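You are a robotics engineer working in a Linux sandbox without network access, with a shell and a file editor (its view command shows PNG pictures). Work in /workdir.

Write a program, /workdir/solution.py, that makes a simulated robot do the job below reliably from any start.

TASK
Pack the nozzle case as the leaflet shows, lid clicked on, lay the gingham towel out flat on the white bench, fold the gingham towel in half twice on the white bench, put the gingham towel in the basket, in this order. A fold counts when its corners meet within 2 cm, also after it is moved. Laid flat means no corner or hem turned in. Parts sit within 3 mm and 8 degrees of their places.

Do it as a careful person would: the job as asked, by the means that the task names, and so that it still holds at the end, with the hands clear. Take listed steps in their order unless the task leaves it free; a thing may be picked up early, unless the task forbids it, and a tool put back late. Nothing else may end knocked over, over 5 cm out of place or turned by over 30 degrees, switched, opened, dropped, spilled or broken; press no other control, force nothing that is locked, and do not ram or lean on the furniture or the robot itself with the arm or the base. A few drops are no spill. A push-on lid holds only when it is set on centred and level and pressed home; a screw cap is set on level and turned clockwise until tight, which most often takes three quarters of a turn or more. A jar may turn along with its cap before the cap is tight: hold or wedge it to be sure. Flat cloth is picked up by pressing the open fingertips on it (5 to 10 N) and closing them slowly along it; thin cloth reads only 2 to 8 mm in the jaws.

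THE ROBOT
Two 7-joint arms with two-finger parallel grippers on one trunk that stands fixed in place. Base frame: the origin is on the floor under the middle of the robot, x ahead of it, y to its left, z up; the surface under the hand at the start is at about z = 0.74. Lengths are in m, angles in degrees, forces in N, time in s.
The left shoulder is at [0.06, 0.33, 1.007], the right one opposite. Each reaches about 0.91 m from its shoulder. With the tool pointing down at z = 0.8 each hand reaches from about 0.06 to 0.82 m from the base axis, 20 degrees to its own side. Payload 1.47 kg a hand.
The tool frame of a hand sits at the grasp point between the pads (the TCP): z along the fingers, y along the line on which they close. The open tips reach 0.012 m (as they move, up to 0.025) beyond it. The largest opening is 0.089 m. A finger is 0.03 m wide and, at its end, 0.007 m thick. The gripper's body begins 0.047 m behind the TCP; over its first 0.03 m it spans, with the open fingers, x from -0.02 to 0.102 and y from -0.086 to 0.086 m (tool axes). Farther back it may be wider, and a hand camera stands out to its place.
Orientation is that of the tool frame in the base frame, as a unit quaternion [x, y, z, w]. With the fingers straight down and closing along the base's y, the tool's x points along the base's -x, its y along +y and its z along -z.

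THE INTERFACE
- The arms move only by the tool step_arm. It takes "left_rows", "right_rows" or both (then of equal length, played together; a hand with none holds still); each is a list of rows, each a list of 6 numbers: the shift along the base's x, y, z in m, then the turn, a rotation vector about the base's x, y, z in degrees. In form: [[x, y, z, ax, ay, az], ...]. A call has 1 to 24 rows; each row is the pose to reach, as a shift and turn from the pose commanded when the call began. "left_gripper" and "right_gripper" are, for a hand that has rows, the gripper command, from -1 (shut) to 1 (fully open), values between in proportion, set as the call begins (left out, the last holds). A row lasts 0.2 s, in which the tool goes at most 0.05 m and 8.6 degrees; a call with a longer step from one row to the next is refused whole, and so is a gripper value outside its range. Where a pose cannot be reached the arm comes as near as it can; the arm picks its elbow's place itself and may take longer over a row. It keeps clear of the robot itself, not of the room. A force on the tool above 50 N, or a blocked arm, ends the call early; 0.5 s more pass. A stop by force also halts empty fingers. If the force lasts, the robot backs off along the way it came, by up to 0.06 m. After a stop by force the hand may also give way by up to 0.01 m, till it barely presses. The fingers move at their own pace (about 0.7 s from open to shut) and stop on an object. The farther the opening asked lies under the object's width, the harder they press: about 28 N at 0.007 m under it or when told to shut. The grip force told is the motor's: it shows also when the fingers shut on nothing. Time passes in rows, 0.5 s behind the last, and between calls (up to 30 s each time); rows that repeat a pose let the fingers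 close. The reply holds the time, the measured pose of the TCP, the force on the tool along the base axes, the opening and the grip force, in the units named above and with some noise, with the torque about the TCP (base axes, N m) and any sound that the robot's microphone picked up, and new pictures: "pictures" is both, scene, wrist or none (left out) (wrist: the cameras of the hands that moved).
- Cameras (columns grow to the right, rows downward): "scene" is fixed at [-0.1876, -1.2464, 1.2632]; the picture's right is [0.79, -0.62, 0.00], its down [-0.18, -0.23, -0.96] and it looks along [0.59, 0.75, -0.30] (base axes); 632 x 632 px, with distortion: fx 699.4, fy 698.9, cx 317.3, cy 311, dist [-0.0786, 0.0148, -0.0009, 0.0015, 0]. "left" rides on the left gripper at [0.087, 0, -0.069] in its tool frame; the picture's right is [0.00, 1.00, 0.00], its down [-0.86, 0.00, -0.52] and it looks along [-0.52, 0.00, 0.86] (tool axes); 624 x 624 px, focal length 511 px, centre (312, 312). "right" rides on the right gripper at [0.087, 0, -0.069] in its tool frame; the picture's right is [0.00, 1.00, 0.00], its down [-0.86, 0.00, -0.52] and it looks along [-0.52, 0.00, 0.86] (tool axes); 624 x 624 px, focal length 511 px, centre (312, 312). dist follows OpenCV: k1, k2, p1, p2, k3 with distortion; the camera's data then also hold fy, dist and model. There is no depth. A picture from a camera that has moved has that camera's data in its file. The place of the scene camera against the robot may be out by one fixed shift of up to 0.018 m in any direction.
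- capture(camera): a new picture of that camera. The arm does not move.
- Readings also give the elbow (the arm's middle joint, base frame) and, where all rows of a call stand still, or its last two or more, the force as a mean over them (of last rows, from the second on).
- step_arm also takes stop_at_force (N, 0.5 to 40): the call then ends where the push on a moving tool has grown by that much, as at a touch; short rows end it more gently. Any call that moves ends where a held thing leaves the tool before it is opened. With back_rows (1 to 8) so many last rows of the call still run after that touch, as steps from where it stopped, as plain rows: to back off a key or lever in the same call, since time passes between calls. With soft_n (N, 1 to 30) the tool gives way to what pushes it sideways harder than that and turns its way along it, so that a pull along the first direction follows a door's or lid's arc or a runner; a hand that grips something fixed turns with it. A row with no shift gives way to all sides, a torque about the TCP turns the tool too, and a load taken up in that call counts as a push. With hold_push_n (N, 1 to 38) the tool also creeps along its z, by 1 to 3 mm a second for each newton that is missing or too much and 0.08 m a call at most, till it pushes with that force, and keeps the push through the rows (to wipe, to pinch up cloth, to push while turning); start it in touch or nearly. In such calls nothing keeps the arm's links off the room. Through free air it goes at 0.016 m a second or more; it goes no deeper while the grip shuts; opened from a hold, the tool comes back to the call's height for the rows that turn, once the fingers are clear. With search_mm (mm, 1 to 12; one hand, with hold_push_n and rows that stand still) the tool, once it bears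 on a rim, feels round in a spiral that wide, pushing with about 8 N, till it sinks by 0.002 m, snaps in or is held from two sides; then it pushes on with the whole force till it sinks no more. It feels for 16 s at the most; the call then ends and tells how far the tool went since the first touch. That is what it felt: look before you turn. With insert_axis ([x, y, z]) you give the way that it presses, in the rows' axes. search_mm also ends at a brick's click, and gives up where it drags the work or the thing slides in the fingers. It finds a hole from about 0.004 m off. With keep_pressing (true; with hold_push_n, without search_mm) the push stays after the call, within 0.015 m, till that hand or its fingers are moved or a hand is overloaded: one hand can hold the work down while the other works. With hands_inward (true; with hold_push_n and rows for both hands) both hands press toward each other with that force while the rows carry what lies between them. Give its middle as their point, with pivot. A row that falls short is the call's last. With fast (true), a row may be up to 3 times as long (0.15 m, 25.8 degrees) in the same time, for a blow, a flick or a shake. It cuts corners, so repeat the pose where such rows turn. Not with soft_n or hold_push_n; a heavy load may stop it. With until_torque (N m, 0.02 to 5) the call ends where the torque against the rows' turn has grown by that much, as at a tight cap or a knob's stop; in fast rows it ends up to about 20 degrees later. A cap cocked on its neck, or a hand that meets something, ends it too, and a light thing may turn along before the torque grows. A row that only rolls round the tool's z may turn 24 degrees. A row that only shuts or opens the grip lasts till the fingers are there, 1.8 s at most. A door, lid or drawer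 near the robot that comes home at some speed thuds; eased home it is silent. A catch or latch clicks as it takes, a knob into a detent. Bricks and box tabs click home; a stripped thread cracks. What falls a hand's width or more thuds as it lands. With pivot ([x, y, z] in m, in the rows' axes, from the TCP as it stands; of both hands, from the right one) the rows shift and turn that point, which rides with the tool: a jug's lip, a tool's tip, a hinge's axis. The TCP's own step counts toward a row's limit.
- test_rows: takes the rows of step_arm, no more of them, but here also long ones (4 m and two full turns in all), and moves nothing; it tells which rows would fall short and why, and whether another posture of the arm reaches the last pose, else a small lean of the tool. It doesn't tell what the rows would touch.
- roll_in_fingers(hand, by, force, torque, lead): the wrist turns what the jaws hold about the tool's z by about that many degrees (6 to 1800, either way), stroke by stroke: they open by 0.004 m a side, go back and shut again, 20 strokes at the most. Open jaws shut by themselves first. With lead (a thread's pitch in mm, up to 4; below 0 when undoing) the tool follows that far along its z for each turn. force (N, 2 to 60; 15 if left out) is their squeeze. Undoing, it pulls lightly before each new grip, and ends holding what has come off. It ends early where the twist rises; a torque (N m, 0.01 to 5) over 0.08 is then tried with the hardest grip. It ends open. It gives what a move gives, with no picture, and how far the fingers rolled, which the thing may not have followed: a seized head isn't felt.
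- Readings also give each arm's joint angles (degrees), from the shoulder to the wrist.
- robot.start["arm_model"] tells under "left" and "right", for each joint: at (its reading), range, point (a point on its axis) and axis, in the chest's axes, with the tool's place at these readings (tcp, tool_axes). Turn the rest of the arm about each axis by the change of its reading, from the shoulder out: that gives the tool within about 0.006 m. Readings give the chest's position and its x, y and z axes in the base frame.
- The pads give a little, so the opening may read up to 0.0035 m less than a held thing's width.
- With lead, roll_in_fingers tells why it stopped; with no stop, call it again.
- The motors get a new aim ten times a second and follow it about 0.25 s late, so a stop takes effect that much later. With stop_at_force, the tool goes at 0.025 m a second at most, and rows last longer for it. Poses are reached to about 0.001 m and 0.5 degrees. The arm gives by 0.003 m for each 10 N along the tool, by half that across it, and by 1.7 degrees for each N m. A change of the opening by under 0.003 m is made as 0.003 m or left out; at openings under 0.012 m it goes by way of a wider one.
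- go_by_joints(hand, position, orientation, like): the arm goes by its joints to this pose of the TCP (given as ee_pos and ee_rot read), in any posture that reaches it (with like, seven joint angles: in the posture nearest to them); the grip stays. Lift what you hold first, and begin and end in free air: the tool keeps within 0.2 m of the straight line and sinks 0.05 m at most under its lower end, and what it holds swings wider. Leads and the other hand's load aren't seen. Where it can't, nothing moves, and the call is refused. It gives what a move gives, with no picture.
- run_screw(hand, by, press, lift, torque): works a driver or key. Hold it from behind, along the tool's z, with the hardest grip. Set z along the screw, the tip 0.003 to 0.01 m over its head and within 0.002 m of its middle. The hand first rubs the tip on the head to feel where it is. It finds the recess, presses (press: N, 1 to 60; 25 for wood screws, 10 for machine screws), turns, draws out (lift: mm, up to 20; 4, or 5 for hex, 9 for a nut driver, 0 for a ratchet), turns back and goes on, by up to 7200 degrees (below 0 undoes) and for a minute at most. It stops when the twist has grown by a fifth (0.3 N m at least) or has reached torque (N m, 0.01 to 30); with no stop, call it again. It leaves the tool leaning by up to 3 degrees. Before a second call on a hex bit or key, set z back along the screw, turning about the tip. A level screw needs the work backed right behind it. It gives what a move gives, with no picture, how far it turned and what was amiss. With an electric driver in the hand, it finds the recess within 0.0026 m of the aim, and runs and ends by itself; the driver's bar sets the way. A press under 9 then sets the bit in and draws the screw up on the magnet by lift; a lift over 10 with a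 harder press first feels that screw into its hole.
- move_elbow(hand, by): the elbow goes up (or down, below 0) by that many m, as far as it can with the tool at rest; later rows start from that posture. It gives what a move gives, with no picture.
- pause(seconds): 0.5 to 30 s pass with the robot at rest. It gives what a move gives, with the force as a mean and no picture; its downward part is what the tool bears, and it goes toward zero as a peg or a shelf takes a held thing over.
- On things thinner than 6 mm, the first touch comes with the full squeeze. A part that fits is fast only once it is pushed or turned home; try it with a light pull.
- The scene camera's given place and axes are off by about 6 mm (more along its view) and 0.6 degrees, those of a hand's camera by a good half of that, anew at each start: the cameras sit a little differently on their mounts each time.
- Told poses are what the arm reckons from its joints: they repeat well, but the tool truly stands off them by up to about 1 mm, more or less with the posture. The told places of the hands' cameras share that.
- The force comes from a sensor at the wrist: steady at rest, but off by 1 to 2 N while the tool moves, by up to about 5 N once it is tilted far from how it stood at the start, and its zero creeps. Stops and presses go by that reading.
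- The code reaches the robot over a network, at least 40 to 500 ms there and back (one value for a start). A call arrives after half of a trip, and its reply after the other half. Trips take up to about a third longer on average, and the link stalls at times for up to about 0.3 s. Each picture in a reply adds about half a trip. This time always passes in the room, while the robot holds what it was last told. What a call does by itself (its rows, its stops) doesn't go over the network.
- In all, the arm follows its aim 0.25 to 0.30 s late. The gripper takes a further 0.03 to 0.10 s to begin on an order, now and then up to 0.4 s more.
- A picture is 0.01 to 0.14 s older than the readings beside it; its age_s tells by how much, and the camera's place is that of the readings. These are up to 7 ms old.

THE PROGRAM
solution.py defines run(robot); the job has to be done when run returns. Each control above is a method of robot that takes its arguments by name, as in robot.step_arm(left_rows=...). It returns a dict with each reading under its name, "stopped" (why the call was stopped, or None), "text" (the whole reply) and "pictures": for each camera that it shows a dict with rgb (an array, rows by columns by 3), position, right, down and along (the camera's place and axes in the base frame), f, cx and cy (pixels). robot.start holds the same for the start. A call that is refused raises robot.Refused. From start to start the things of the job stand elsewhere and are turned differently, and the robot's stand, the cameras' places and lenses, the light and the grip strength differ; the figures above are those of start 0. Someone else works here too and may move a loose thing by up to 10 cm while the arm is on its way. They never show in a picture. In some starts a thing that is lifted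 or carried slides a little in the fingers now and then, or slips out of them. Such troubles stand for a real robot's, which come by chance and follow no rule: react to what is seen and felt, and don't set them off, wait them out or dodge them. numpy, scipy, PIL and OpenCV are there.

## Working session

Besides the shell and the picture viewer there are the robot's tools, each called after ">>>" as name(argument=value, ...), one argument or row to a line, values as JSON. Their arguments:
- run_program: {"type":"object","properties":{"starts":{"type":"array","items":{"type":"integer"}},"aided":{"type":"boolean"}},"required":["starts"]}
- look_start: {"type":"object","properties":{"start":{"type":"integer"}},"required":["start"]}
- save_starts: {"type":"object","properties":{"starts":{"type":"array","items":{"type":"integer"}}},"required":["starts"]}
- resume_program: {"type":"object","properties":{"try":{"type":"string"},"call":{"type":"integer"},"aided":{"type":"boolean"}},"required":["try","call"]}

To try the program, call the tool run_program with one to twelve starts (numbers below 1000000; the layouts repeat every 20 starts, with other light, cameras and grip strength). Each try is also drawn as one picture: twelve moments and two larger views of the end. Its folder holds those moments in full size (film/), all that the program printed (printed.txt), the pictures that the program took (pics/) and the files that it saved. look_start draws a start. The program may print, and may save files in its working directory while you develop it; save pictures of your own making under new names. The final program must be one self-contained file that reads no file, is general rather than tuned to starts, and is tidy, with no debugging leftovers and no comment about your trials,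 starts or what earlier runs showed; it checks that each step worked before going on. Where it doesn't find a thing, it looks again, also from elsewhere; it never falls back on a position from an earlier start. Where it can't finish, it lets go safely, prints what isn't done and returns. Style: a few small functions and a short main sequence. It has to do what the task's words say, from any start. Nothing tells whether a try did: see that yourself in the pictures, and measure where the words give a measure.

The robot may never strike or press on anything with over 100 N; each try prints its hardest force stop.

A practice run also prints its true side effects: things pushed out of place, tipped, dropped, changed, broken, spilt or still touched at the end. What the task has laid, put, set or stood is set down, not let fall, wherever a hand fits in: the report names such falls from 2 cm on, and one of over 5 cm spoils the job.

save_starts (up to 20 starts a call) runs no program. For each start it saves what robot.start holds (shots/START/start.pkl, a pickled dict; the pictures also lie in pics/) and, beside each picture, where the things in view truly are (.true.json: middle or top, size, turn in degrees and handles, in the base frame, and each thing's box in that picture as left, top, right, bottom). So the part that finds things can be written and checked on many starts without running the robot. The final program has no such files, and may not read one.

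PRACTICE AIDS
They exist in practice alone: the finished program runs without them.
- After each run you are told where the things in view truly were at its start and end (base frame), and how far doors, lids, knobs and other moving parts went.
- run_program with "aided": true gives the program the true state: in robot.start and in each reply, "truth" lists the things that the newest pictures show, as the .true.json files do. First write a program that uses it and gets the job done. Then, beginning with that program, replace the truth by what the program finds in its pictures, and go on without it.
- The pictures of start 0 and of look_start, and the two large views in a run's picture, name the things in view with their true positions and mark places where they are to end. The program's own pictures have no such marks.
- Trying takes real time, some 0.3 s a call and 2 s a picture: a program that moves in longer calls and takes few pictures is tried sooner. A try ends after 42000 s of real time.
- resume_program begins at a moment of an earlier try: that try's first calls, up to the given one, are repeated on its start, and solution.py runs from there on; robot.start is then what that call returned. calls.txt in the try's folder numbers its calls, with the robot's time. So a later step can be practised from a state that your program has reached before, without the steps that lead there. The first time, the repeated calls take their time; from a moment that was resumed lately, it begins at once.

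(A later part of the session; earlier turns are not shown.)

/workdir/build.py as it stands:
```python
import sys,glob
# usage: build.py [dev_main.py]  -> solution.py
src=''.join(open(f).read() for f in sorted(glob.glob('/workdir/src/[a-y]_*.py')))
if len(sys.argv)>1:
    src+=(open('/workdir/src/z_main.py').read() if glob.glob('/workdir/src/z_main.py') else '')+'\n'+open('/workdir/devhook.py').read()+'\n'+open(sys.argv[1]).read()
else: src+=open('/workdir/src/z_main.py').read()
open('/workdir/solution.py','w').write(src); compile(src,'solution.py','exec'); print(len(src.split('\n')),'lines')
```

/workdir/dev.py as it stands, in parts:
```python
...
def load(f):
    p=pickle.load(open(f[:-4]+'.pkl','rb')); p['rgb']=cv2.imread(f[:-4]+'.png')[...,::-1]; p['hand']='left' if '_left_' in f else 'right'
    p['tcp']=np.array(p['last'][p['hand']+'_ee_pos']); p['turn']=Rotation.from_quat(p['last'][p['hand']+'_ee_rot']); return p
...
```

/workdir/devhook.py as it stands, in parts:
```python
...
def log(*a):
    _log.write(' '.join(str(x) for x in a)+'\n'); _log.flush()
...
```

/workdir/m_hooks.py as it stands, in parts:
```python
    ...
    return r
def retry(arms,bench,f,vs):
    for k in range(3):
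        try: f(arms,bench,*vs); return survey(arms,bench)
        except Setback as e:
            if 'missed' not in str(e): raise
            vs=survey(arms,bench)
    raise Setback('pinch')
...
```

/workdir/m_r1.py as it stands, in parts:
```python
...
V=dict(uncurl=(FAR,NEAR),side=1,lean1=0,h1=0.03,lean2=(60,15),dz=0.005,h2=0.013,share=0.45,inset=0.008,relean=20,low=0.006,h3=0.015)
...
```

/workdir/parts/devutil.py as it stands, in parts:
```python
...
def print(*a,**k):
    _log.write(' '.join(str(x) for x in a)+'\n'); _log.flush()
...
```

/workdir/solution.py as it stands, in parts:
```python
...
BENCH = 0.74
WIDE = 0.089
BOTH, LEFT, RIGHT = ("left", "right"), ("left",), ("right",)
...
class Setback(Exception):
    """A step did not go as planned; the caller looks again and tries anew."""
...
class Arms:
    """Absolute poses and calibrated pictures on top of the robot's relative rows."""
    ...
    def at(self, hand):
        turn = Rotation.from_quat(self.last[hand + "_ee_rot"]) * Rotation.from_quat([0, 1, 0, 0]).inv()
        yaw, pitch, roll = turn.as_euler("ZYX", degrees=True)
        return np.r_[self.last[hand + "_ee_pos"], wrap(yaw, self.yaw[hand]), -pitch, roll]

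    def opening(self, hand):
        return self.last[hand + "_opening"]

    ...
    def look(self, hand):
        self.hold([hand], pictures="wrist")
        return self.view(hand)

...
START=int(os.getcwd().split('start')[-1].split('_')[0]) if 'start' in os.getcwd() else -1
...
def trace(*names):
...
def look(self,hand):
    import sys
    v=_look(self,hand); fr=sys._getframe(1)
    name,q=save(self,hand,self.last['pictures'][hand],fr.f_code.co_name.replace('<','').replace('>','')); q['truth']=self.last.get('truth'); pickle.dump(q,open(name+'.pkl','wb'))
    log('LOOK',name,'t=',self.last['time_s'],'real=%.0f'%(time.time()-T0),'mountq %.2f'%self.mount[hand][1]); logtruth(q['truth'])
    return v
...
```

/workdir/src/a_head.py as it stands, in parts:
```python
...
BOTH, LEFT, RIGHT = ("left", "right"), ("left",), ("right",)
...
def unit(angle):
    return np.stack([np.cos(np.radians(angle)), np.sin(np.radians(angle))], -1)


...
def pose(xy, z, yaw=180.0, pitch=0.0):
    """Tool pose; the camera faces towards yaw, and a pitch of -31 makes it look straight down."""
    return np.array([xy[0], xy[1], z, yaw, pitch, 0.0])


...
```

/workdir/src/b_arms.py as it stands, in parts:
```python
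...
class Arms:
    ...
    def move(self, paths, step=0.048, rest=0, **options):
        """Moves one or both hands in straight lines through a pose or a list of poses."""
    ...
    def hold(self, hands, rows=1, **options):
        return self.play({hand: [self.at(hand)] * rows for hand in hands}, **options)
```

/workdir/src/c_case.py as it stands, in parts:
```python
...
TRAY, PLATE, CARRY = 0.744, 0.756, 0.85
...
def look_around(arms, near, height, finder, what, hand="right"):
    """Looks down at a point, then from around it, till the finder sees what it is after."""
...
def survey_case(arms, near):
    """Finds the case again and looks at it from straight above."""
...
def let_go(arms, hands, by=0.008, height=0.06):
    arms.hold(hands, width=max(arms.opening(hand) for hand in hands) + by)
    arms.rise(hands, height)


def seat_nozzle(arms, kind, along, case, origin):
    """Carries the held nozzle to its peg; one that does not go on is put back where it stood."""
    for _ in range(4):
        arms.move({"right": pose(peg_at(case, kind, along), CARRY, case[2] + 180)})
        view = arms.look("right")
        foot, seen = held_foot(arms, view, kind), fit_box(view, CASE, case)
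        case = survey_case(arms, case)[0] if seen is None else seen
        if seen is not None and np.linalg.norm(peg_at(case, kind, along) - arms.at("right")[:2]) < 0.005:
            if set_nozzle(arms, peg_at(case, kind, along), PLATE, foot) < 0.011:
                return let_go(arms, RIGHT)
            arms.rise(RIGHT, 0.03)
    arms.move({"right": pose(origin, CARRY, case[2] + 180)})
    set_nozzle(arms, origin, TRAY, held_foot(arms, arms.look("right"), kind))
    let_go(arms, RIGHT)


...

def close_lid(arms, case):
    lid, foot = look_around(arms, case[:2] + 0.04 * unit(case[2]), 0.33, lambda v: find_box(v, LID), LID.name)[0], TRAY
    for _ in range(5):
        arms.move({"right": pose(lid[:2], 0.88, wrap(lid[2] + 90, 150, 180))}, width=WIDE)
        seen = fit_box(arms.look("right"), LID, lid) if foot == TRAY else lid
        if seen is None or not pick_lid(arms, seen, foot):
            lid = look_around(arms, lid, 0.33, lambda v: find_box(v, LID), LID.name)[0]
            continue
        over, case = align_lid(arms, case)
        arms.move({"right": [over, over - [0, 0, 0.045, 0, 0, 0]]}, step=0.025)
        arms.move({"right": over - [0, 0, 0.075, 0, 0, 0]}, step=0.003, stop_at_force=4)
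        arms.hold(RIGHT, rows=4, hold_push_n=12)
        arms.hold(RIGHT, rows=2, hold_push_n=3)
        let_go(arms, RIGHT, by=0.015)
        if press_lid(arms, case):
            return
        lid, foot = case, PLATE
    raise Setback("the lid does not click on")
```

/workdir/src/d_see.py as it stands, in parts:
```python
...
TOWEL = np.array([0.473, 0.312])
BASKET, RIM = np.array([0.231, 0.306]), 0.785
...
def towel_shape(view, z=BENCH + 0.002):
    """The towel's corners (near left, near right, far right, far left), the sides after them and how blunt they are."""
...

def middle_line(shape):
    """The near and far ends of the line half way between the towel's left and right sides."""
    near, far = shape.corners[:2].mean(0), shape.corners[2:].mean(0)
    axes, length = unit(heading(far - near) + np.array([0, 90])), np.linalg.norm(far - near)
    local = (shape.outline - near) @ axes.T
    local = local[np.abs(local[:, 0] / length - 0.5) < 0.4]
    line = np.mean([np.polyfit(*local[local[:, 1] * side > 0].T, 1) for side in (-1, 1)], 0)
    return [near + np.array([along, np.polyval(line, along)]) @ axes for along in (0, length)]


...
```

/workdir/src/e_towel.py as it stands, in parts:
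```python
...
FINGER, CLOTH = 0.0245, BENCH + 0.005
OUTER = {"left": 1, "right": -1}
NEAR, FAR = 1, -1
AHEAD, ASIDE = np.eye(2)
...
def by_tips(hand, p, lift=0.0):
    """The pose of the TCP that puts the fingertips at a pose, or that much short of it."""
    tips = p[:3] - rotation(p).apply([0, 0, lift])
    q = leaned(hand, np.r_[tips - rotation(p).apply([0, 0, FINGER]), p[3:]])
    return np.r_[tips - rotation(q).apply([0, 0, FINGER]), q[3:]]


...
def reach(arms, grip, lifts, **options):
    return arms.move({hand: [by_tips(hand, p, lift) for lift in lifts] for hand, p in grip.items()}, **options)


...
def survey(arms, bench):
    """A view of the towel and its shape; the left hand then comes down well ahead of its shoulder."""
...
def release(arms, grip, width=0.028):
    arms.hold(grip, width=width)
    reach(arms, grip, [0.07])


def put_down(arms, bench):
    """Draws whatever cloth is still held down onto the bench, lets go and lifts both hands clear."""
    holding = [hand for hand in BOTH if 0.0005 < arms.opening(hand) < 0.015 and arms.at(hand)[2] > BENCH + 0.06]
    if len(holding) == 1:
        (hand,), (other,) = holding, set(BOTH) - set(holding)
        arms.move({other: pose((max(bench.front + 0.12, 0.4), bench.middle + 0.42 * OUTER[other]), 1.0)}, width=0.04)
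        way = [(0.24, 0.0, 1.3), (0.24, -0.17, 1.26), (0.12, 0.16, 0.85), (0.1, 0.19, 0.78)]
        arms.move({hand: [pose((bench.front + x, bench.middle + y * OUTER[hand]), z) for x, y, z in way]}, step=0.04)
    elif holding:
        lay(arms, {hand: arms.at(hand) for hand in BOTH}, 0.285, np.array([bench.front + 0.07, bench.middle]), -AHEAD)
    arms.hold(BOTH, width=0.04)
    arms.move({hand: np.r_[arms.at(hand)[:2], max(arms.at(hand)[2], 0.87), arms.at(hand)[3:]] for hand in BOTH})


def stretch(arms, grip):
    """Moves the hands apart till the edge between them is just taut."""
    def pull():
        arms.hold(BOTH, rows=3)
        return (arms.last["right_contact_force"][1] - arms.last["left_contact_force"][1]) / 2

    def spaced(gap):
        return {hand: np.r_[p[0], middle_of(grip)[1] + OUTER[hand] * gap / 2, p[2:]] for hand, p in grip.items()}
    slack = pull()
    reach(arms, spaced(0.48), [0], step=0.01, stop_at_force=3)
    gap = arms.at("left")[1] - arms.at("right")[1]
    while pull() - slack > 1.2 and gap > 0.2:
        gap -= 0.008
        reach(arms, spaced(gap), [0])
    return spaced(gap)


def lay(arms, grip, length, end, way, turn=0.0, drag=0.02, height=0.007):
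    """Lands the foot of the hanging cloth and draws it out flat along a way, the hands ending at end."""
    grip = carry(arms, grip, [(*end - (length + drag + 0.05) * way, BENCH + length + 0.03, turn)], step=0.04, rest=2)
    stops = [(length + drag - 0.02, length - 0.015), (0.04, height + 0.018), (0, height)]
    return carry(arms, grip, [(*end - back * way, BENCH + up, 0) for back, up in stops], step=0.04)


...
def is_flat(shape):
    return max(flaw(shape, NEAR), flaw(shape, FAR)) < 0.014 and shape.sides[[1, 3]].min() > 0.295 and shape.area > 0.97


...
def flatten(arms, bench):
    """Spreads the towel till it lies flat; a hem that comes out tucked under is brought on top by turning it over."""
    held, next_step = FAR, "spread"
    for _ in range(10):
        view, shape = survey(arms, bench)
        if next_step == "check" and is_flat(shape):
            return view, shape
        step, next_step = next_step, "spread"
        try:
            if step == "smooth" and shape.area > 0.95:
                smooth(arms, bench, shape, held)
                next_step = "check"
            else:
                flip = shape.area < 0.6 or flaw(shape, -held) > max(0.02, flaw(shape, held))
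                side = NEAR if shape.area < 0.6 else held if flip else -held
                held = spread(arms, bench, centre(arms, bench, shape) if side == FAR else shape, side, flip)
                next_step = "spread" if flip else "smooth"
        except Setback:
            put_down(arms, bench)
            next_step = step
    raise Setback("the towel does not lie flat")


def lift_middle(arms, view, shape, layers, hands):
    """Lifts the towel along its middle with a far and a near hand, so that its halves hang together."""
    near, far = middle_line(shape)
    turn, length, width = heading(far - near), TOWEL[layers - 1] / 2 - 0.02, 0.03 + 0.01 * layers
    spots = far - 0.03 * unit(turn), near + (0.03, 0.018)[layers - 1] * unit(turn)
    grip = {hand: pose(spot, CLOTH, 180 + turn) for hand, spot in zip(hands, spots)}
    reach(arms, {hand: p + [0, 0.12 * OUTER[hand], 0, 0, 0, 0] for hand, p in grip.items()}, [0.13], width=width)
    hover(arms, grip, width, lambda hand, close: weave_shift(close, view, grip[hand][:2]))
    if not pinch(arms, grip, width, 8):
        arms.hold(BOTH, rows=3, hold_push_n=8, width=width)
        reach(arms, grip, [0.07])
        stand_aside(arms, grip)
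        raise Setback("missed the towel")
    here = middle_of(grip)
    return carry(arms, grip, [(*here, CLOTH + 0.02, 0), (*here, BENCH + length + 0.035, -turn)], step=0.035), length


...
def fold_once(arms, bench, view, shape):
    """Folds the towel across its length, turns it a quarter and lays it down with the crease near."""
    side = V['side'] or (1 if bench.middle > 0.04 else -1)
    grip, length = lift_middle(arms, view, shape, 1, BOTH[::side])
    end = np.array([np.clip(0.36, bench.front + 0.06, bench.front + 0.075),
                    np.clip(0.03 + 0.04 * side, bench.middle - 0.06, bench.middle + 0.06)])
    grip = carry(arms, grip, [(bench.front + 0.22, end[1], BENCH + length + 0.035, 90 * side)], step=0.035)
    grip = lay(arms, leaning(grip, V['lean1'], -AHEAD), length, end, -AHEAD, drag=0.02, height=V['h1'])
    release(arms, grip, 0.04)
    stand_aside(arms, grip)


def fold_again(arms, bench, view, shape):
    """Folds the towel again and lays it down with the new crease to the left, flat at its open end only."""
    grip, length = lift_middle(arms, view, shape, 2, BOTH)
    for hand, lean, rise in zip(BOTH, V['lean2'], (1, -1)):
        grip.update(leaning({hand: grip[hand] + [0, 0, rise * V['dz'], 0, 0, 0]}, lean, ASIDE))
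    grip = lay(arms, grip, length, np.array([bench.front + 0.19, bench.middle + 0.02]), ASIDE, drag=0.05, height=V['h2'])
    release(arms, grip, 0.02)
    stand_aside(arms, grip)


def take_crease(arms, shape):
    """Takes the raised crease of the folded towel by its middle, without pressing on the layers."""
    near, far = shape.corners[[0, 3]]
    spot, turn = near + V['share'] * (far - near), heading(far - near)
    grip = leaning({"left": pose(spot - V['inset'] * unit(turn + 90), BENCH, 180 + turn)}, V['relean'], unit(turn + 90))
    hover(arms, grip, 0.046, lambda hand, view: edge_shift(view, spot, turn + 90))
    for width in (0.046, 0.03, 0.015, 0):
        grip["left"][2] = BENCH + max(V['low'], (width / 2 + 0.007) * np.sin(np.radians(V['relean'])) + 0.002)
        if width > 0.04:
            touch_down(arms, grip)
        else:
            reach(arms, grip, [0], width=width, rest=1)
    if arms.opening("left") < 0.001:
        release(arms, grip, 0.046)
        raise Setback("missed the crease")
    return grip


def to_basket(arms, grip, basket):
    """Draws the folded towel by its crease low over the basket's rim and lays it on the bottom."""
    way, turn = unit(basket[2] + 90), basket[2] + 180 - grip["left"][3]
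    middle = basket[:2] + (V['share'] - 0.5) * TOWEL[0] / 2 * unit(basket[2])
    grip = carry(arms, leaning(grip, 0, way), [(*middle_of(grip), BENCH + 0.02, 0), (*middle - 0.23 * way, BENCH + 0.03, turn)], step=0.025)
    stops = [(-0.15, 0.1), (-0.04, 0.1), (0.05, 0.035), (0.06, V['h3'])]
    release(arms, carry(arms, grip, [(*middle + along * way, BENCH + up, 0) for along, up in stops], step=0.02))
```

```bash
cd /workdir; python3 - <<'EOF'
import re,collections
T=collections.OrderedDict()
for l in open('runs/022_start813/log.txt'):
    m=re.match(r'(-?1) (\S+) (\S+) (\d+) (.*)',l)
    if m:
        t=m[5]; s='ok' if 'every row' in t else ''.join(h[0].upper()+'%d'%(float(d)*1000) for h,d in re.findall(r'(left|right) hand would.*?short by (\S+) m',t))
        T.setdefault(m.groups()[:3],[]).append(m[4]+':'+s)
for k,v in T.items(): print(*k,*v)
EOF
```

```text
-1 0.31 -0.04 30:R56 40:R123 50:R29 60:R66 70:R100
-1 0.31 0.0 30:R46 40:R103 50:R151 60:R33 70:R94
-1 0.31 0.04 30:ok 40:R56 50:R86 60:ok 70:R123
-1 0.31 0.08 30:ok 40:ok 50:ok 60:ok 70:R39
-1 0.36 -0.04 30:R27 40:R76 50:R122 60:R11 70:R27
-1 0.36 0.0 30:ok 40:R48 50:R93 60:ok 70:ok
-1 0.36 0.04 30:ok 40:ok 50:ok 60:ok 70:R97
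-1 0.36 0.08 30:ok 40:ok 50:ok 60:R76 70:R126
-1 0.41 -0.04 30:ok 40:ok 50:ok 60:ok 70:ok
-1 0.41 0.0 30:ok 40:ok 50:ok 60:ok 70:ok
-1 0.41 0.04 30:ok 40:ok 50:ok 60:ok 70:R86
-1 0.41 0.08 30:ok 40:ok 50:ok 60:R14 70:R7
1 0.31 -0.04 30:ok 40:ok 50:ok 60:ok 70:L103
1 0.31 0.0 30:ok 40:ok 50:ok 60:ok 70:L8
1 0.31 0.04 30:ok 40:L55 50:L85 60:L89 70:L104
1 0.31 0.08 30:ok 40:ok 50:L84 60:L125 70:L133
1 0.36 -0.04 30:ok 40:ok 50:ok 60:ok 70:L87
1 0.36 0.0 30:ok 40:ok 50:ok 60:ok 70:L7
1 0.36 0.04 30:ok 40:ok 50:ok 60:L10 70:L33
1 0.36 0.08 30:ok 40:ok 50:L19 60:L47 70:L76
1 0.41 -0.04 30:ok 40:ok 50:ok 60:ok 70:L87
1 0.41 0.0 30:ok 40:ok 50:ok 60:ok 70:L8
1 0.41 0.04 30:ok 40:ok 50:ok 60:ok 70:ok
1 0.41 0.08 30:ok 40:ok 50:ok 60:ok 70:L13
```

```bash
cd /workdir
python3 - <<'EOF'
s=open('src/e_towel.py').read()
s=s.replace('''    arms.hold(grip, width=width)
    reach(arms, grip, [0.07])
''','''    arms.hold(grip, width=width)
    arms.move({hand: by_tips(hand, p, 0.025) + np.outer([0, 0.045], np.eye(6)[2]) for hand, p in grip.items()})
''')
s=s.replace('''def lift_middle(arms, view, shape, layers, hands):
    """Lifts the towel along its middle with a far and a near hand, so that its halves hang together."""''','''def lift_middle(arms, view, shape, layers, yaws):
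    """Lifts the towel along its middle with a far and a near hand (yaws, in this order), so that it hangs double."""''')
s=s.replace('''    spots = far - 0.03 * unit(turn), near + (0.03, 0.018)[layers - 1] * unit(turn)
    grip = {hand: pose(spot, CLOTH, 180 + turn) for hand, spot in zip(hands, spots)}
''','''    spots = far - (0.024, 0.03)[layers - 1] * unit(turn), near + (0.024, 0.018)[layers - 1] * unit(turn)
    grip = {hand: pose(spot, CLOTH, yaw + turn) for (hand, yaw), spot in zip(yaws.items(), spots)}
''')
s=s.replace('''    grip, length = lift_middle(arms, view, shape, 1, BOTH[::side])
    end = np.array([np.clip(0.36, bench.front + 0.06, bench.front + 0.075),
                    np.clip(0.03 + 0.04 * side, bench.middle - 0.06, bench.middle + 0.06)])
''','''    grip, length = lift_middle(arms, view, shape, 1, {hand: 180 - 90 * (OUTER[hand] + side) for hand in BOTH[::side]})
    end = np.array([np.clip(0.4, bench.front + 0.06, bench.front + 0.08), np.clip(0, bench.middle - 0.07, bench.middle + 0.07)])
''')
s=s.replace('''drag=0.02, height=V['h1'])
    release(arms, grip, 0.04)''','''drag=0.02, height=V['h1'])
    release(arms, grip, 0.02)''')
s=s.replace("lift_middle(arms, view, shape, 2, BOTH)",'lift_middle(arms, view, shape, 2, {"left": 180, "right": 180})')
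open('src/e_towel.py','w').write(s)
EOF
sed -i "s/^V=dict.*/V=dict(uncurl=(FAR,),side=-1,lean1=55,h1=0.015,lean2=(60,15),dz=0.005,h2=0.013,share=0.45,inset=0.011,relean=20,low=0.006,h3=0.015)/" m_r1.py; python3 build.py m_r1.py; python3 t_fake.py | head -7
```

```text
1029 lines
0 0.25 0.07 0.278 1 l-0/-0/-0 r180/-0/0 l180/-0/0 r180/-0/0 |-0/60 -0/15 |-0/0 210
1 0.30 0.05 0.290 1 l0/-0/-0 r180/-0/0 l180/-0/0 r180/-0/-0 |-0/60 -0/15 |-0/0 210
2 0.30 0.00 0.252 -1 l180/-0/0 r360/-0/0 l180/-0/0 r180/-0/0 |-0/60 -0/15 |0/-0 210
3 0.25 0.00 0.285 -1 l180/-0/0 r360/-0/0 l180/-0/0 r180/-0/0 |-0/60 -0/15 |-0/0 209
4 0.25 -0.05 0.278 -1 l180/-0/0 r360/-0/0 l180/-0/0 r180/-0/0 |-0/60 -0/15 |-0/0 210
5 0.30 -0.01 0.275 -1 l180/-0/0 r360/-0/0 l180/-0/0 r180/-0/0 |-0/60 -0/15 |-0/0 210
6 0.25 0.17 0.273 1 l-0/-0/-0 r180/-0/-0 l180/-0/0 r180/-0/0 |-0/60 -0/15 |-0/0 209
```

>>> resume_program(
  try="019_start805",
  call=64,
  aided=true,
)

```text
start 805: the program ran to its end; ended at 257 s after 82 calls; force stops 0; side effects: none; picture: runs/023_start805/film.png
truly, at the start (base frame, m): nozzle case middle [0.551, -0.38, 0.76], turned -90.0 degrees; large piping nozzle middle [0.466, -0.316, 0.764], turned -90.0 degrees; large piping nozzle middle [0.401, -0.359, 0.764], turned -90.0 degrees; large piping nozzle middle [0.466, -0.402, 0.764], turned -90.0 degrees; large piping nozzle middle [0.401, -0.445, 0.764], turned -90.0 degrees; small piping nozzle middle [0.401, -0.316, 0.759], turned -90.0 degrees; small piping nozzle middle [0.466, -0.359, 0.759], turned -90.0 degrees; small piping nozzle middle [0.401, -0.402, 0.759], turned -90.0 degrees; small piping nozzle middle [0.466, -0.445, 0.759], turned -90.0 degrees; nozzle case lid middle [0.636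, -0.38, 0.769], turned -90.0 degrees; gingham towel middle [0.504, -0.027, 0.762], its own corners [[0.491, -0.003, 0.741], [0.573, -0.15, 0.745], [0.424, -0.132, 0.741], [0.467, 0.143, 0.761]], 21% lying open; white bench top [0.646, -0.005, 0.74], turned -90.0 degrees; basket top [0.498, 0.419, 0.745], turned -88.0 degrees; nozzle leaflet middle [0.816, -0.026, 0.873], turned -82.0 degrees
truly, at the end (base frame, m): nozzle case middle [0.551, -0.38, 0.76], turned -90.0 degrees; large piping nozzle middle [0.466, -0.316, 0.764], turned -90.0 degrees; large piping nozzle middle [0.401, -0.359, 0.764], turned -90.0 degrees; large piping nozzle middle [0.466, -0.402, 0.764], turned -90.0 degrees; large piping nozzle middle [0.401, -0.445, 0.764], turned -90.0 degrees; small piping nozzle middle [0.401, -0.316, 0.759], turned -90.0 degrees; small piping nozzle middle [0.466, -0.359, 0.759], turned -90.0 degrees; small piping nozzle middle [0.401, -0.402, 0.759], turned -90.0 degrees; small piping nozzle middle [0.466, -0.445, 0.759], turned -90.0 degrees; nozzle case lid middle [0.636, -0.38, 0.769], turned -90.0 degrees; gingham towel middle [0.493, 0.407, 0.748], its own corners [[0.6, 0.327, 0.746], [0.6, 0.322, 0.747], [0.598, 0.322, 0.757], [0.598, 0.329, 0.756]], 26% lying open; white bench top [0.646, -0.005, 0.74], turned -90.0 degrees; basket top [0.499, 0.422, 0.745], turned -89.0 degrees; draining tray middle [0.511, -0.38, 0.744], turned -90.0 degrees; basket middle [0.499, 0.422, 0.762], turned -89.0 degrees
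done 256.9
```

```bash
cd /workdir; python3 sumf2.py 023 hang1 laid1 laid2 hang2 hang3; python3 t_f1.py 023; python3 t_f2.py 023; grep -E "STATE|edge_shift|MISS" runs/023_start805/log.txt | cut -c1-150 | head -24; grep -A1 "STATE flat" -B1 runs/023_start805/log.txt | head -1
```

```text
805 (-1 -1 55 0.015 (60 0.005 0.013 0.45 0.011 20 0.006 0.015 s2.3/2.3 hang1(-1 2 11)(24 0 9) laid1(-1 0 2)(0 4 2) fold1(-1 0 2)(0 4 2) s4.7/4.7 
    hang2 (1 8 29)(0 8 27)(-3 -4 27)(2 -12 44) 20/26 z179 
    laid2 (3 9 1)(0 -3 1)(-2 -7 9)(-1 0 11) 17/19 z27 
    fold2 (3 9 1)(0 -3 1)(-2 -7 10)(-1 0 11) 17/19 z18 s4.7/4.7 s6.8 
    hang3 (4 8 1)(0 -2 1)(-2 -6 10)(-2 0 11) 16/18 z43 
    hang3 (1 2 6)(1 -3 7)(-1 -3 17)(-1 4 16) 7/12 z27 
    basket (1 2 6)(1 -3 7)(-1 -3 17)(-1 4 16) 7/12 z21
805 w0.040 s2.3/2.3 top20 in31,37 hang[225, 236, 232, 223] [-1.  0.][0. 4.] [312, 235, 314, 236] 
805 f1[-1, 0][0, 4] w0.050 s4.7/4.7 p8 top20 in[-17, -17, 16, 16] hang[150, 152, 152, 135]
STATE start [476, 308, 476, 317] [2, 4, 6, 2] 1.009
STATE flat [473, 304, 469, 311] [3, 4, 5, 7] 0.997
STATE fold1 [312, 235, 314, 236] [2, 6, 5, 2] 0.507
STATE fold2 [152, 236, 156, 240] [3, 5, 6, 3] 0.257
  > edge_shift ( [0.4827 0.0382] 91.1935) = [-0.     0.001]
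STATE basket
    141.6 l[0.498, 0.1561, 0.9504]y180 F[0.6, -0.2, 0.7] o88.9 e[0.12, 0.31, 1.3]   
```

```bash
cd /workdir
python3 - <<'EOF'
s=open('src/e_towel.py').read()
a=s.index('def put_down('); b=s.index('def stretch(')
s=s[:a]+'''def lift_clear(arms):
    arms.hold(BOTH, width=0.04)
    arms.move({hand: np.r_[arms.at(hand)[:2], max(arms.at(hand)[2], 0.87), arms.at(hand)[3:]] for hand in BOTH})


def put_down(arms, bench):
    """Draws whatever cloth still hangs from the hands down onto the bench and lets go of it."""
    grip = {hand: arms.at(hand) for hand in BOTH if 0.0005 < arms.opening(hand) < 0.015 and arms.at(hand)[2] > BENCH + 0.06}
    if len(grip) == 1:
        (hand,), (other,) = grip, set(BOTH) - set(grip)
        arms.move({other: pose((max(bench.front + 0.12, 0.4), bench.middle + 0.42 * OUTER[other]), 1.0)}, width=0.04)
        way = [(0.24, 0.0, 1.3), (0.24, -0.17, 1.26), (0.12, 0.16, 0.85), (0.1, 0.19, 0.78)]
        arms.move({hand: [pose((bench.front + x, bench.middle + y * OUTER[hand]), z) for x, y, z in way]}, step=0.04)
    elif grip:
        apart = np.abs(grip["left"] - grip["right"])
        way, length = (-AHEAD, 0.285) if apart[1] > apart[0] else (ASIDE, 0.2)
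        lay(arms, grip, length, [bench.front + 0.18, bench.middle] + 0.42 * length * way, way)
    lift_clear(arms)


'''+s[b:]
s=s.replace("(0.05, 0.035), (0.06, V['h3'])","(0.045, 0.035), (0.055, V['h3'])")
s=s.replace('''def take_crease(''','''def folds_in(shape):
    """How often the towel is folded, going by its sides; None if it is neither flat nor neatly folded."""
    for folds, size in enumerate([TOWEL, TOWEL[::-1] / [1, 2], TOWEL[::-1] / 2]):
        if np.abs(shape.sides - np.tile(size, 2)).max() < 0.03:
            return folds


def fold_twice(arms, bench):
    for _ in range(7):
        view, shape = survey(arms, bench)
        folds = folds_in(shape)
        if folds == 2:
            return
        if folds is None:
            flatten(arms, bench)
            continue
        try:
            (fold_once, fold_again)[folds](arms, bench, view, shape)
        except Setback:
            put_down(arms, bench)
    raise Setback("the folds do not come out right")


def take_crease(''')
s=s.replace('''        view, shape = survey(arms, bench)
        if next_step == "check" and is_flat(shape):
            return view, shape
''','''        shape = survey(arms, bench)[1]
        if next_step == "check" and is_flat(shape):
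            return
''')
s=s.rstrip('\n')+'''


def stow(arms, bench):
    """Brings the folded towel into the basket and looks whether it lies within the rim."""
    for _ in range(4):
        arms.hold(LEFT, width=WIDE)
        basket, view = look_around(arms, (bench.front + 0.17, bench.middle + 0.39), 0.52, find_basket, "basket", "left")
        if lies_in(towel_shape(view, BENCH + 0.012), basket):
            return
        shape = survey(arms, bench)[1]
        if folds_in(shape) != 2:
            raise Setback("the towel does not lie folded on the bench or in the basket")
        try:
            to_basket(arms, take_crease(arms, shape), basket)
        except Setback:
            lift_clear(arms)
    raise Setback("the towel does not come along")


'''
open('src/e_towel.py','w').write(s)
d=open('src/d_see.py').read()
d=d.replace('''def middle_line(''','''def lies_in(shape, basket):
    if shape is None or shape.area < 0.2:
        return False
    return np.all(np.abs((shape.outline - basket[:2]) @ unit(basket[2] + np.array([90, 0])).T) < BASKET / 2)


def middle_line(''')
open('src/d_see.py','w').write(d)
c=open('src/c_case.py').read()
c=c.replace('''def seat_nozzle(''','''def stand_down(arms):
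    """Stands whatever the right hand holds down where it is and lifts the hand clear."""
    here = arms.at("right")
    if arms.last["right_gripper_force"] > 5 and arms.opening("right") > 0.005:
        arms.move({"right": pose(here[:2], TRAY + 0.02, here[3])}, step=0.005, stop_at_force=4)
    let_go(arms, RIGHT)


def seat_nozzle(''')
c=c.replace('''def close_lid(arms, case):
''','''def close_lid(arms, case):
    case = survey_case(arms, case)[0]
''')
open('src/c_case.py','w').write(c)
open('src/z_main.py','w').write('''# ---------------------------------------------------------------- the job

def attempt(step, recover, arms, *args, tries=3):
    """Runs a step; after a setback the hands let go safely and the step begins anew with a look."""
    for left in reversed(range(tries)):
        try:
            return step(arms, *args)
        except (Setback, arms.robot.Refused):
            recover(arms)
            if not left:
                raise


def run(robot):
    arms = Arms(robot)
    to_do = ["pack the nozzles", "click the lid on", "lay the towel flat", "fold it twice", "put it in the basket"]
    try:
        case = attempt(pack_nozzles, stand_down, arms)
        to_do.pop(0)
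        attempt(close_lid, stand_down, arms, case)
        to_do.pop(0)
        bench = attempt(find_bench, lift_clear, arms)
        for step in (flatten, fold_twice, stow):
            attempt(step, lift_clear, arms, bench, tries=2)
            to_do.pop(0)
        print("The case is packed and shut, and the towel lies folded in the basket.")
    except (Setback, robot.Refused) as trouble:
        print(f"Stopped: {trouble}. Not done: {', '.join(to_do)}.")
''')
h=open('m_hooks.py').read()
h=h[:h.index('def retry(')]
open('m_log.py','w').write(h+'''
def stage(name,tag):
    f=globals()[name]
    def g(arms,*a,**k):
        STAGE[0]=tag; log('STEP',name,arms.last['time_s'])
        try: return f(arms,*a,**k)
        except Exception as e: log('SETBACK',name,repr(e)[:150]); raise
    globals()[name]=g
for n,t in (('pack_nozzles',''),('close_lid',''),('flatten',''),('fold_once','1'),('fold_again','2'),('stow','3'),('stand_down',''),('put_down','')): stage(n,t)
trace('find_box','pick_nozzle','held_foot','set_nozzle','empty_pegs','pick_lid','press_lid','align_lid')
_to_basket=to_basket
def to_basket(arms,*a):
    log('   w0.000 hold_push  o%.1f'%(arms.opening('left')*1000)); log('SCENE x_pinched3'); _to_basket(arms,*a)
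_lies_in=lies_in
def lies_in(s,b):
    r=_lies_in(s,b)
    if r: log('STATE basket',np.round(s.sides*1000).astype(int).tolist())
    return r
''')
EOF
cat m_log.py > m_full.py; cat >> m_full.py <<'EOF'
ORDER=[906,907,918,913,914,912,916,904,910,902,901,911]
v=ORDER.index(START) if START in ORDER else 0
V=dict(lean2=[(60,15),(68,30),(60,40),(68,45)][v%4],uncurl=[(FAR,),(FAR,NEAR)][v//2%2 if v%8<4 else 1-v//2%2],side=0,lean1=55,h1=0.015,dz=[.005,.004,.003,.003][v%4],h2=[.013,.015,.015,.016][v%4],share=0.45,inset=0.011,relean=20,low=0.006,h3=0.015)
log('VAR',{k:str(V[k]).replace(',','') for k in ('lean2','uncurl')})
EOF
python3 build.py m_full.py; python3 t_fake.py | head -2; python3 -m pyflakes solution.py 2>/dev/null | head; grep -n "def pack_nozzles" -A4 src/c_case.py; python3 - <<'EOF'
import pickle
p=pickle.load(open('/workdir/shots/0/start.pkl','rb')); print([k for k in p if 'grip' in k or 'elbow' in k])
EOF
```

```text
1109 lines
0 0.25 0.07 0.278 1 l-0/-0/-0 r180/-0/0 l180/-0/0 r180/-0/0 |-0/60 -0/15 |-0/0 210
1 0.30 0.05 0.290 1 l0/-0/-0 r180/-0/0 l180/-0/0 r180/-0/-0 |-0/60 -0/15 |-0/0 210
189:def pack_nozzles(arms):
190-    """Fills the pegs in the leaflet's order, large nozzles first; returns the place of the case."""
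191-    case, _ = look_around(arms, (0.5, -0.33), 0.5, lambda v: find_box(v, CASE), CASE.name)
192-    not_at = []
193-    for _ in range(16):
['left_gripper_force', 'left_elbow', 'right_gripper_force', 'right_elbow']
```

```bash
cd /workdir && ls && wc -l src/*.py solution.py && ls runs | tail -5
```

```text
build.py
crop.py
dev.py
devhook.py
exp1.py
exp2.py
exp3.py
exp6.py
exp7.py
exp9.py
layouts.pkl
m_c3.py
m_c4.py
m_c5.py
m_cloth.py
m_cloth2.py
m_dry.py
m_dry2.py
m_ear.py
m_elb.py
m_full.py
m_hooks.py
m_log.py
m_noz.py
m_r1.py
mont.py
parts
pics
runs
shots
solution.py
src
src_bak_015
src_bak_016
src_bak_017
src_bak_019
start0
sumcloth.py
sumf2.py
sumfold.py
sumlog.py
sumnoz.py
t_cal.py
t_cal2.py
t_case.py
t_ear.py
t_elb.py
t_f1.py
t_f2.py
t_fake.py
t_held0.py
t_held1.py
t_held2.py
t_lid.py
t_noz0.py
t_noz1.py
t_noz2.py
t_noz3.py
t_over.py
t_pin.py
t_place.py
t_r.py
t_r2.py
t_r3.py
t_r4.py
t_see.py
t_see2.py
t_see3.py
t_see4.py
t_see5.py
t_see6.py
t_tip.py
t_zoom.py
v
    86 src/a_head.py
   121 src/b_arms.py
   280 src/c_case.py
   121 src/d_see.py
   372 src/e_towel.py
    28 src/z_main.py
  1108 solution.py
  2116 total
019_start818
020_start805
021_start805
022_start813
023_start805
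```

```bash
cd /workdir && cat src/a_head.py src/b_arms.py
```

```text
"""Packs the nozzle case, then spreads the gingham towel, folds it twice and lays it in the basket."""
from collections import namedtuple
from itertools import product

import cv2
import numpy as np
from scipy.ndimage import map_coordinates
from scipy.spatial.transform import Rotation

BENCH = 0.74
WIDE = 0.089
BOTH, LEFT, RIGHT = ("left", "right"), ("left",), ("right",)
SHOULDER = {"left": np.array([0.06, 0.33, 1.007]), "right": np.array([0.06, -0.33, 1.007])}
MOUNT = np.array([0.0, -0.0388, -0.104])


class Setback(Exception):
    """A step did not go as planned; the caller looks again and tries anew."""


# ---------------------------------------------------------------- geometry

def unit(angle):
    return np.stack([np.cos(np.radians(angle)), np.sin(np.radians(angle))], -1)


def heading(v):
    return np.degrees(np.arctan2(v[1], v[0]))


def wrap(angle, about=0.0, period=360.0):
    return about + (angle - about + period / 2) % period - period / 2


def at_height(xy, z):
    return np.concatenate([xy, np.broadcast_to(z, np.shape(xy)[:-1])[..., None]], -1)


def pose(xy, z, yaw=180.0, pitch=0.0):
    """Tool pose; the camera faces towards yaw, and a pitch of -31 makes it look straight down."""
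    return np.array([xy[0], xy[1], z, yaw, pitch, 0.0])


def rotation(p):
    return Rotation.from_euler("ZYX", [p[3], -p[4], p[5]], degrees=True) * Rotation.from_quat([0, 1, 0, 0])


def strain(hand, p):
    """1 where a pose is too far out for the arm, -1 where it would fold the arm against its base, else 0."""
    along = rotation(p).apply([0, 0, 1])
    wrist = p[:3] - 0.247 * along - SHOULDER[hand]
    if np.hypot(wrist @ along, np.linalg.norm(np.cross(wrist, along)) - 0.076) > 0.63:
        return 1
    return -int(p[2] > 0.9 and np.linalg.norm(wrist[:2]) < 0.26)


def leaned(hand, p):
    """The pose with the tool leaned as far as the arm needs to reach it."""
    way, out = strain(hand, p), heading(p[:2] - SHOULDER[hand][:2])
    for lean in range(0, 50, 2):
        q = p + np.r_[0, 0, 0, 0, way * lean * unit(out - p[3])]
        if strain(hand, q) * way <= 0:
            break
    return q


def overhead(hand, xy, z):
    """The pose in which the hand's camera looks at a point of the bench from this height, straight down if it can."""
    for slant in range(0, 32, 3):
        p = pose(np.add(xy, [(z - BENCH) * np.tan(np.radians(slant)), 0]), z, 180, slant - 31)
        p[:3] -= rotation(p).apply([0.087, 0, -0.069])
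        if strain(hand, p) >= 0:
            break
    return p


def search(score, guess, span, steps=7, rounds=5):
    """Coarse-to-fine grid search; returns the best parameters and their score."""
    grid = np.array(list(product(np.linspace(-1, 1, steps), repeat=len(guess))))
    for level in range(rounds):
        tries = guess + grid * span * (2.5 / steps) ** level
        scores = score(tries)
        guess = tries[np.argmax(scores)]
    return guess, scores.max()


# ---------------------------------------------------------------- cameras and arms

class View:
    """One picture of a hand camera, which stands off the TCP by mount (in the camera's axes)."""

    def __init__(self, picture, tcp, mount):
        self.rgb = picture["rgb"].astype(np.float32)
        self.grey = self.rgb.mean(2)
        self.axes = np.array([picture["right"], picture["down"], picture["along"]])
        self.position = tcp + mount @ self.axes
        self.f, self.centre = picture["f"], np.array([picture["cx"], picture["cy"]]) - 0.5

    def project(self, points):
        local = (points - self.position) @ self.axes.T
        return self.f * local[..., :2] / np.maximum(local[..., 2:], 1e-3) + self.centre

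    def sees(self, points, margin=0):
        return np.all(np.abs(self.project(points) - self.centre) < self.centre - margin, -1)

    def sample(self, image, points):
        pixels = self.project(points)
        return map_coordinates(image, [pixels[..., 1], pixels[..., 0]], order=1, mode="nearest")

    def on_plane(self, pixels, z):
        rays = at_height((pixels - self.centre) / self.f, 1.0) @ self.axes
        return self.position[:2] + rays[..., :2] * (z - self.position[2]) / np.minimum(rays[..., 2:], -1e-3)


def fit_mount(picture, tcp, turn):
    """Where the hand's camera really sits, from the outline of the wide open fingers."""
    view, along = View(picture, tcp, MOUNT), np.linspace(0.15, 0.9, 12)[:, None]
    edge = np.array([-0.015, 0.045, 0.012]) + np.vstack([along * [0.03, 0, 0], along * [0, 0, -0.012]])
    edge = np.vstack([edge, edge * [1, -1, 1]])
    outward = np.tile(np.repeat([[0, 0, 1.0], [-1, 0, 0]], 12, 0), (2, 1))
    points = np.array([tcp + turn.apply(edge + outward * d / 1000) for d in (0.4, 1.2, 4, -0.4, -1.2, -4)])
    dark = np.median(view.sample(view.grey, tcp + turn.apply(edge * [0.3, 1, 0])))
    light = np.clip((view.grey - dark) / (dark + 30), 0.2, 1.2)

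    def score(mounts):
        values = view.sample(light, points - ((mounts - MOUNT) @ view.axes)[:, None, None])
        return (values[:, :3] - values[:, 3:]).mean((1, 2))
    return search(score, MOUNT, np.array([0.008, 0.008, 0.014]), steps=9)


class Arms:
    """Absolute poses and calibrated pictures on top of the robot's relative rows."""

    def __init__(self, robot):
        self.robot, self.last = robot, robot.start
        self.yaw = {"left": 180 + self.last["left_joint angles"][6], "right": 180 - self.last["right_joint angles"][6]}
        self.mount = {hand: (MOUNT, 0.0) for hand in BOTH}
        for hand in BOTH:
            if hand in self.last["pictures"]:
                self.view(hand)

    def at(self, hand):
        turn = Rotation.from_quat(self.last[hand + "_ee_rot"]) * Rotation.from_quat([0, 1, 0, 0]).inv()
        yaw, pitch, roll = turn.as_euler("ZYX", degrees=True)
        return np.r_[self.last[hand + "_ee_pos"], wrap(yaw, self.yaw[hand]), -pitch, roll]

    def opening(self, hand):
        return self.last[hand + "_opening"]

    def view(self, hand):
        picture, here = self.last["pictures"][hand], self.at(hand)
        if self.opening(hand) > WIDE - 0.001 and self.mount[hand][1] < 0.9:
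            self.mount[hand] = max(self.mount[hand], fit_mount(picture, here[:3], rotation(here)), key=lambda m: m[1])
        return View(picture, here[:3], self.mount[hand][0])

    def look(self, hand):
        self.hold([hand], pictures="wrist")
        return self.view(hand)

    def play(self, rows, width=None, **options):
        """Plays equally long lists of poses; tells whether a touch that was asked for ended them."""
        for first in range(0, len(next(iter(rows.values()))), 24):
            call = dict(options)
            for hand, poses in rows.items():
                here, part = self.at(hand), poses[first:first + 24]
                call[hand + "_rows"] = [
                    np.r_[p[:3] - here[:3], (rotation(p) * rotation(here).inv()).as_rotvec(degrees=True)].tolist()
                    for p in part]
                if width is not None:
                    call[hand + "_gripper"] = float(np.clip(2 * width / WIDE - 1, -1, 1))
            self.last = self.robot.step_arm(**call)
            self.yaw.update({hand: self.at(hand)[3] for hand in rows})
            stop = self.last["stopped"]
            if stop and "stop_at_force" in options and "changed by" in stop:
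                return True
            if stop:
                raise Setback(stop)
            off = max(np.linalg.norm(self.at(h)[:3] - poses[first:first + 24][-1][:3]) for h, poses in rows.items())
            if off > 0.015 and "hold_push_n" not in options:
                raise Setback("a pose was out of reach")
        return False

    def raise_elbow(self):
        """Brings the left elbow back over its arm, where it is clear of the wall."""
        if abs(self.last["left_joint angles"][2]) > 30:
            self.last = self.robot.move_elbow(hand="left", by=0.2)

    def move(self, paths, step=0.048, rest=0, **options):
        """Moves one or both hands in straight lines through a pose or a list of poses."""
        if "left" in paths and self.last["left_elbow"][1] > 0.38:
            self.raise_elbow()
        ways = {h: [self.at(h)] + [leaned(h, p) for p in np.atleast_2d(path)] for h, path in paths.items()}
        rows = {hand: [] for hand in ways}
        for leg in range(1, len(next(iter(ways.values())))):
            spans = [way[leg] - way[leg - 1] for way in ways.values()]
            count = max(max(np.linalg.norm(s[:3]) / step, np.linalg.norm(s[3:]) / 7.0) for s in spans)
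            for hand, way in ways.items():
                rows[hand] += list(np.linspace(way[leg - 1], way[leg], max(int(np.ceil(count)), 1) + 1)[1:])
        return self.play({hand: r + r[-1:] * rest for hand, r in rows.items()}, **options)

    def rise(self, hands, by, **options):
        return self.move({hand: self.at(hand) + [0, 0, by, 0, 0, 0] for hand in hands}, **options)

    def hold(self, hands, rows=1, **options):
        return self.play({hand: [self.at(hand)] * rows for hand in hands}, **options)
```

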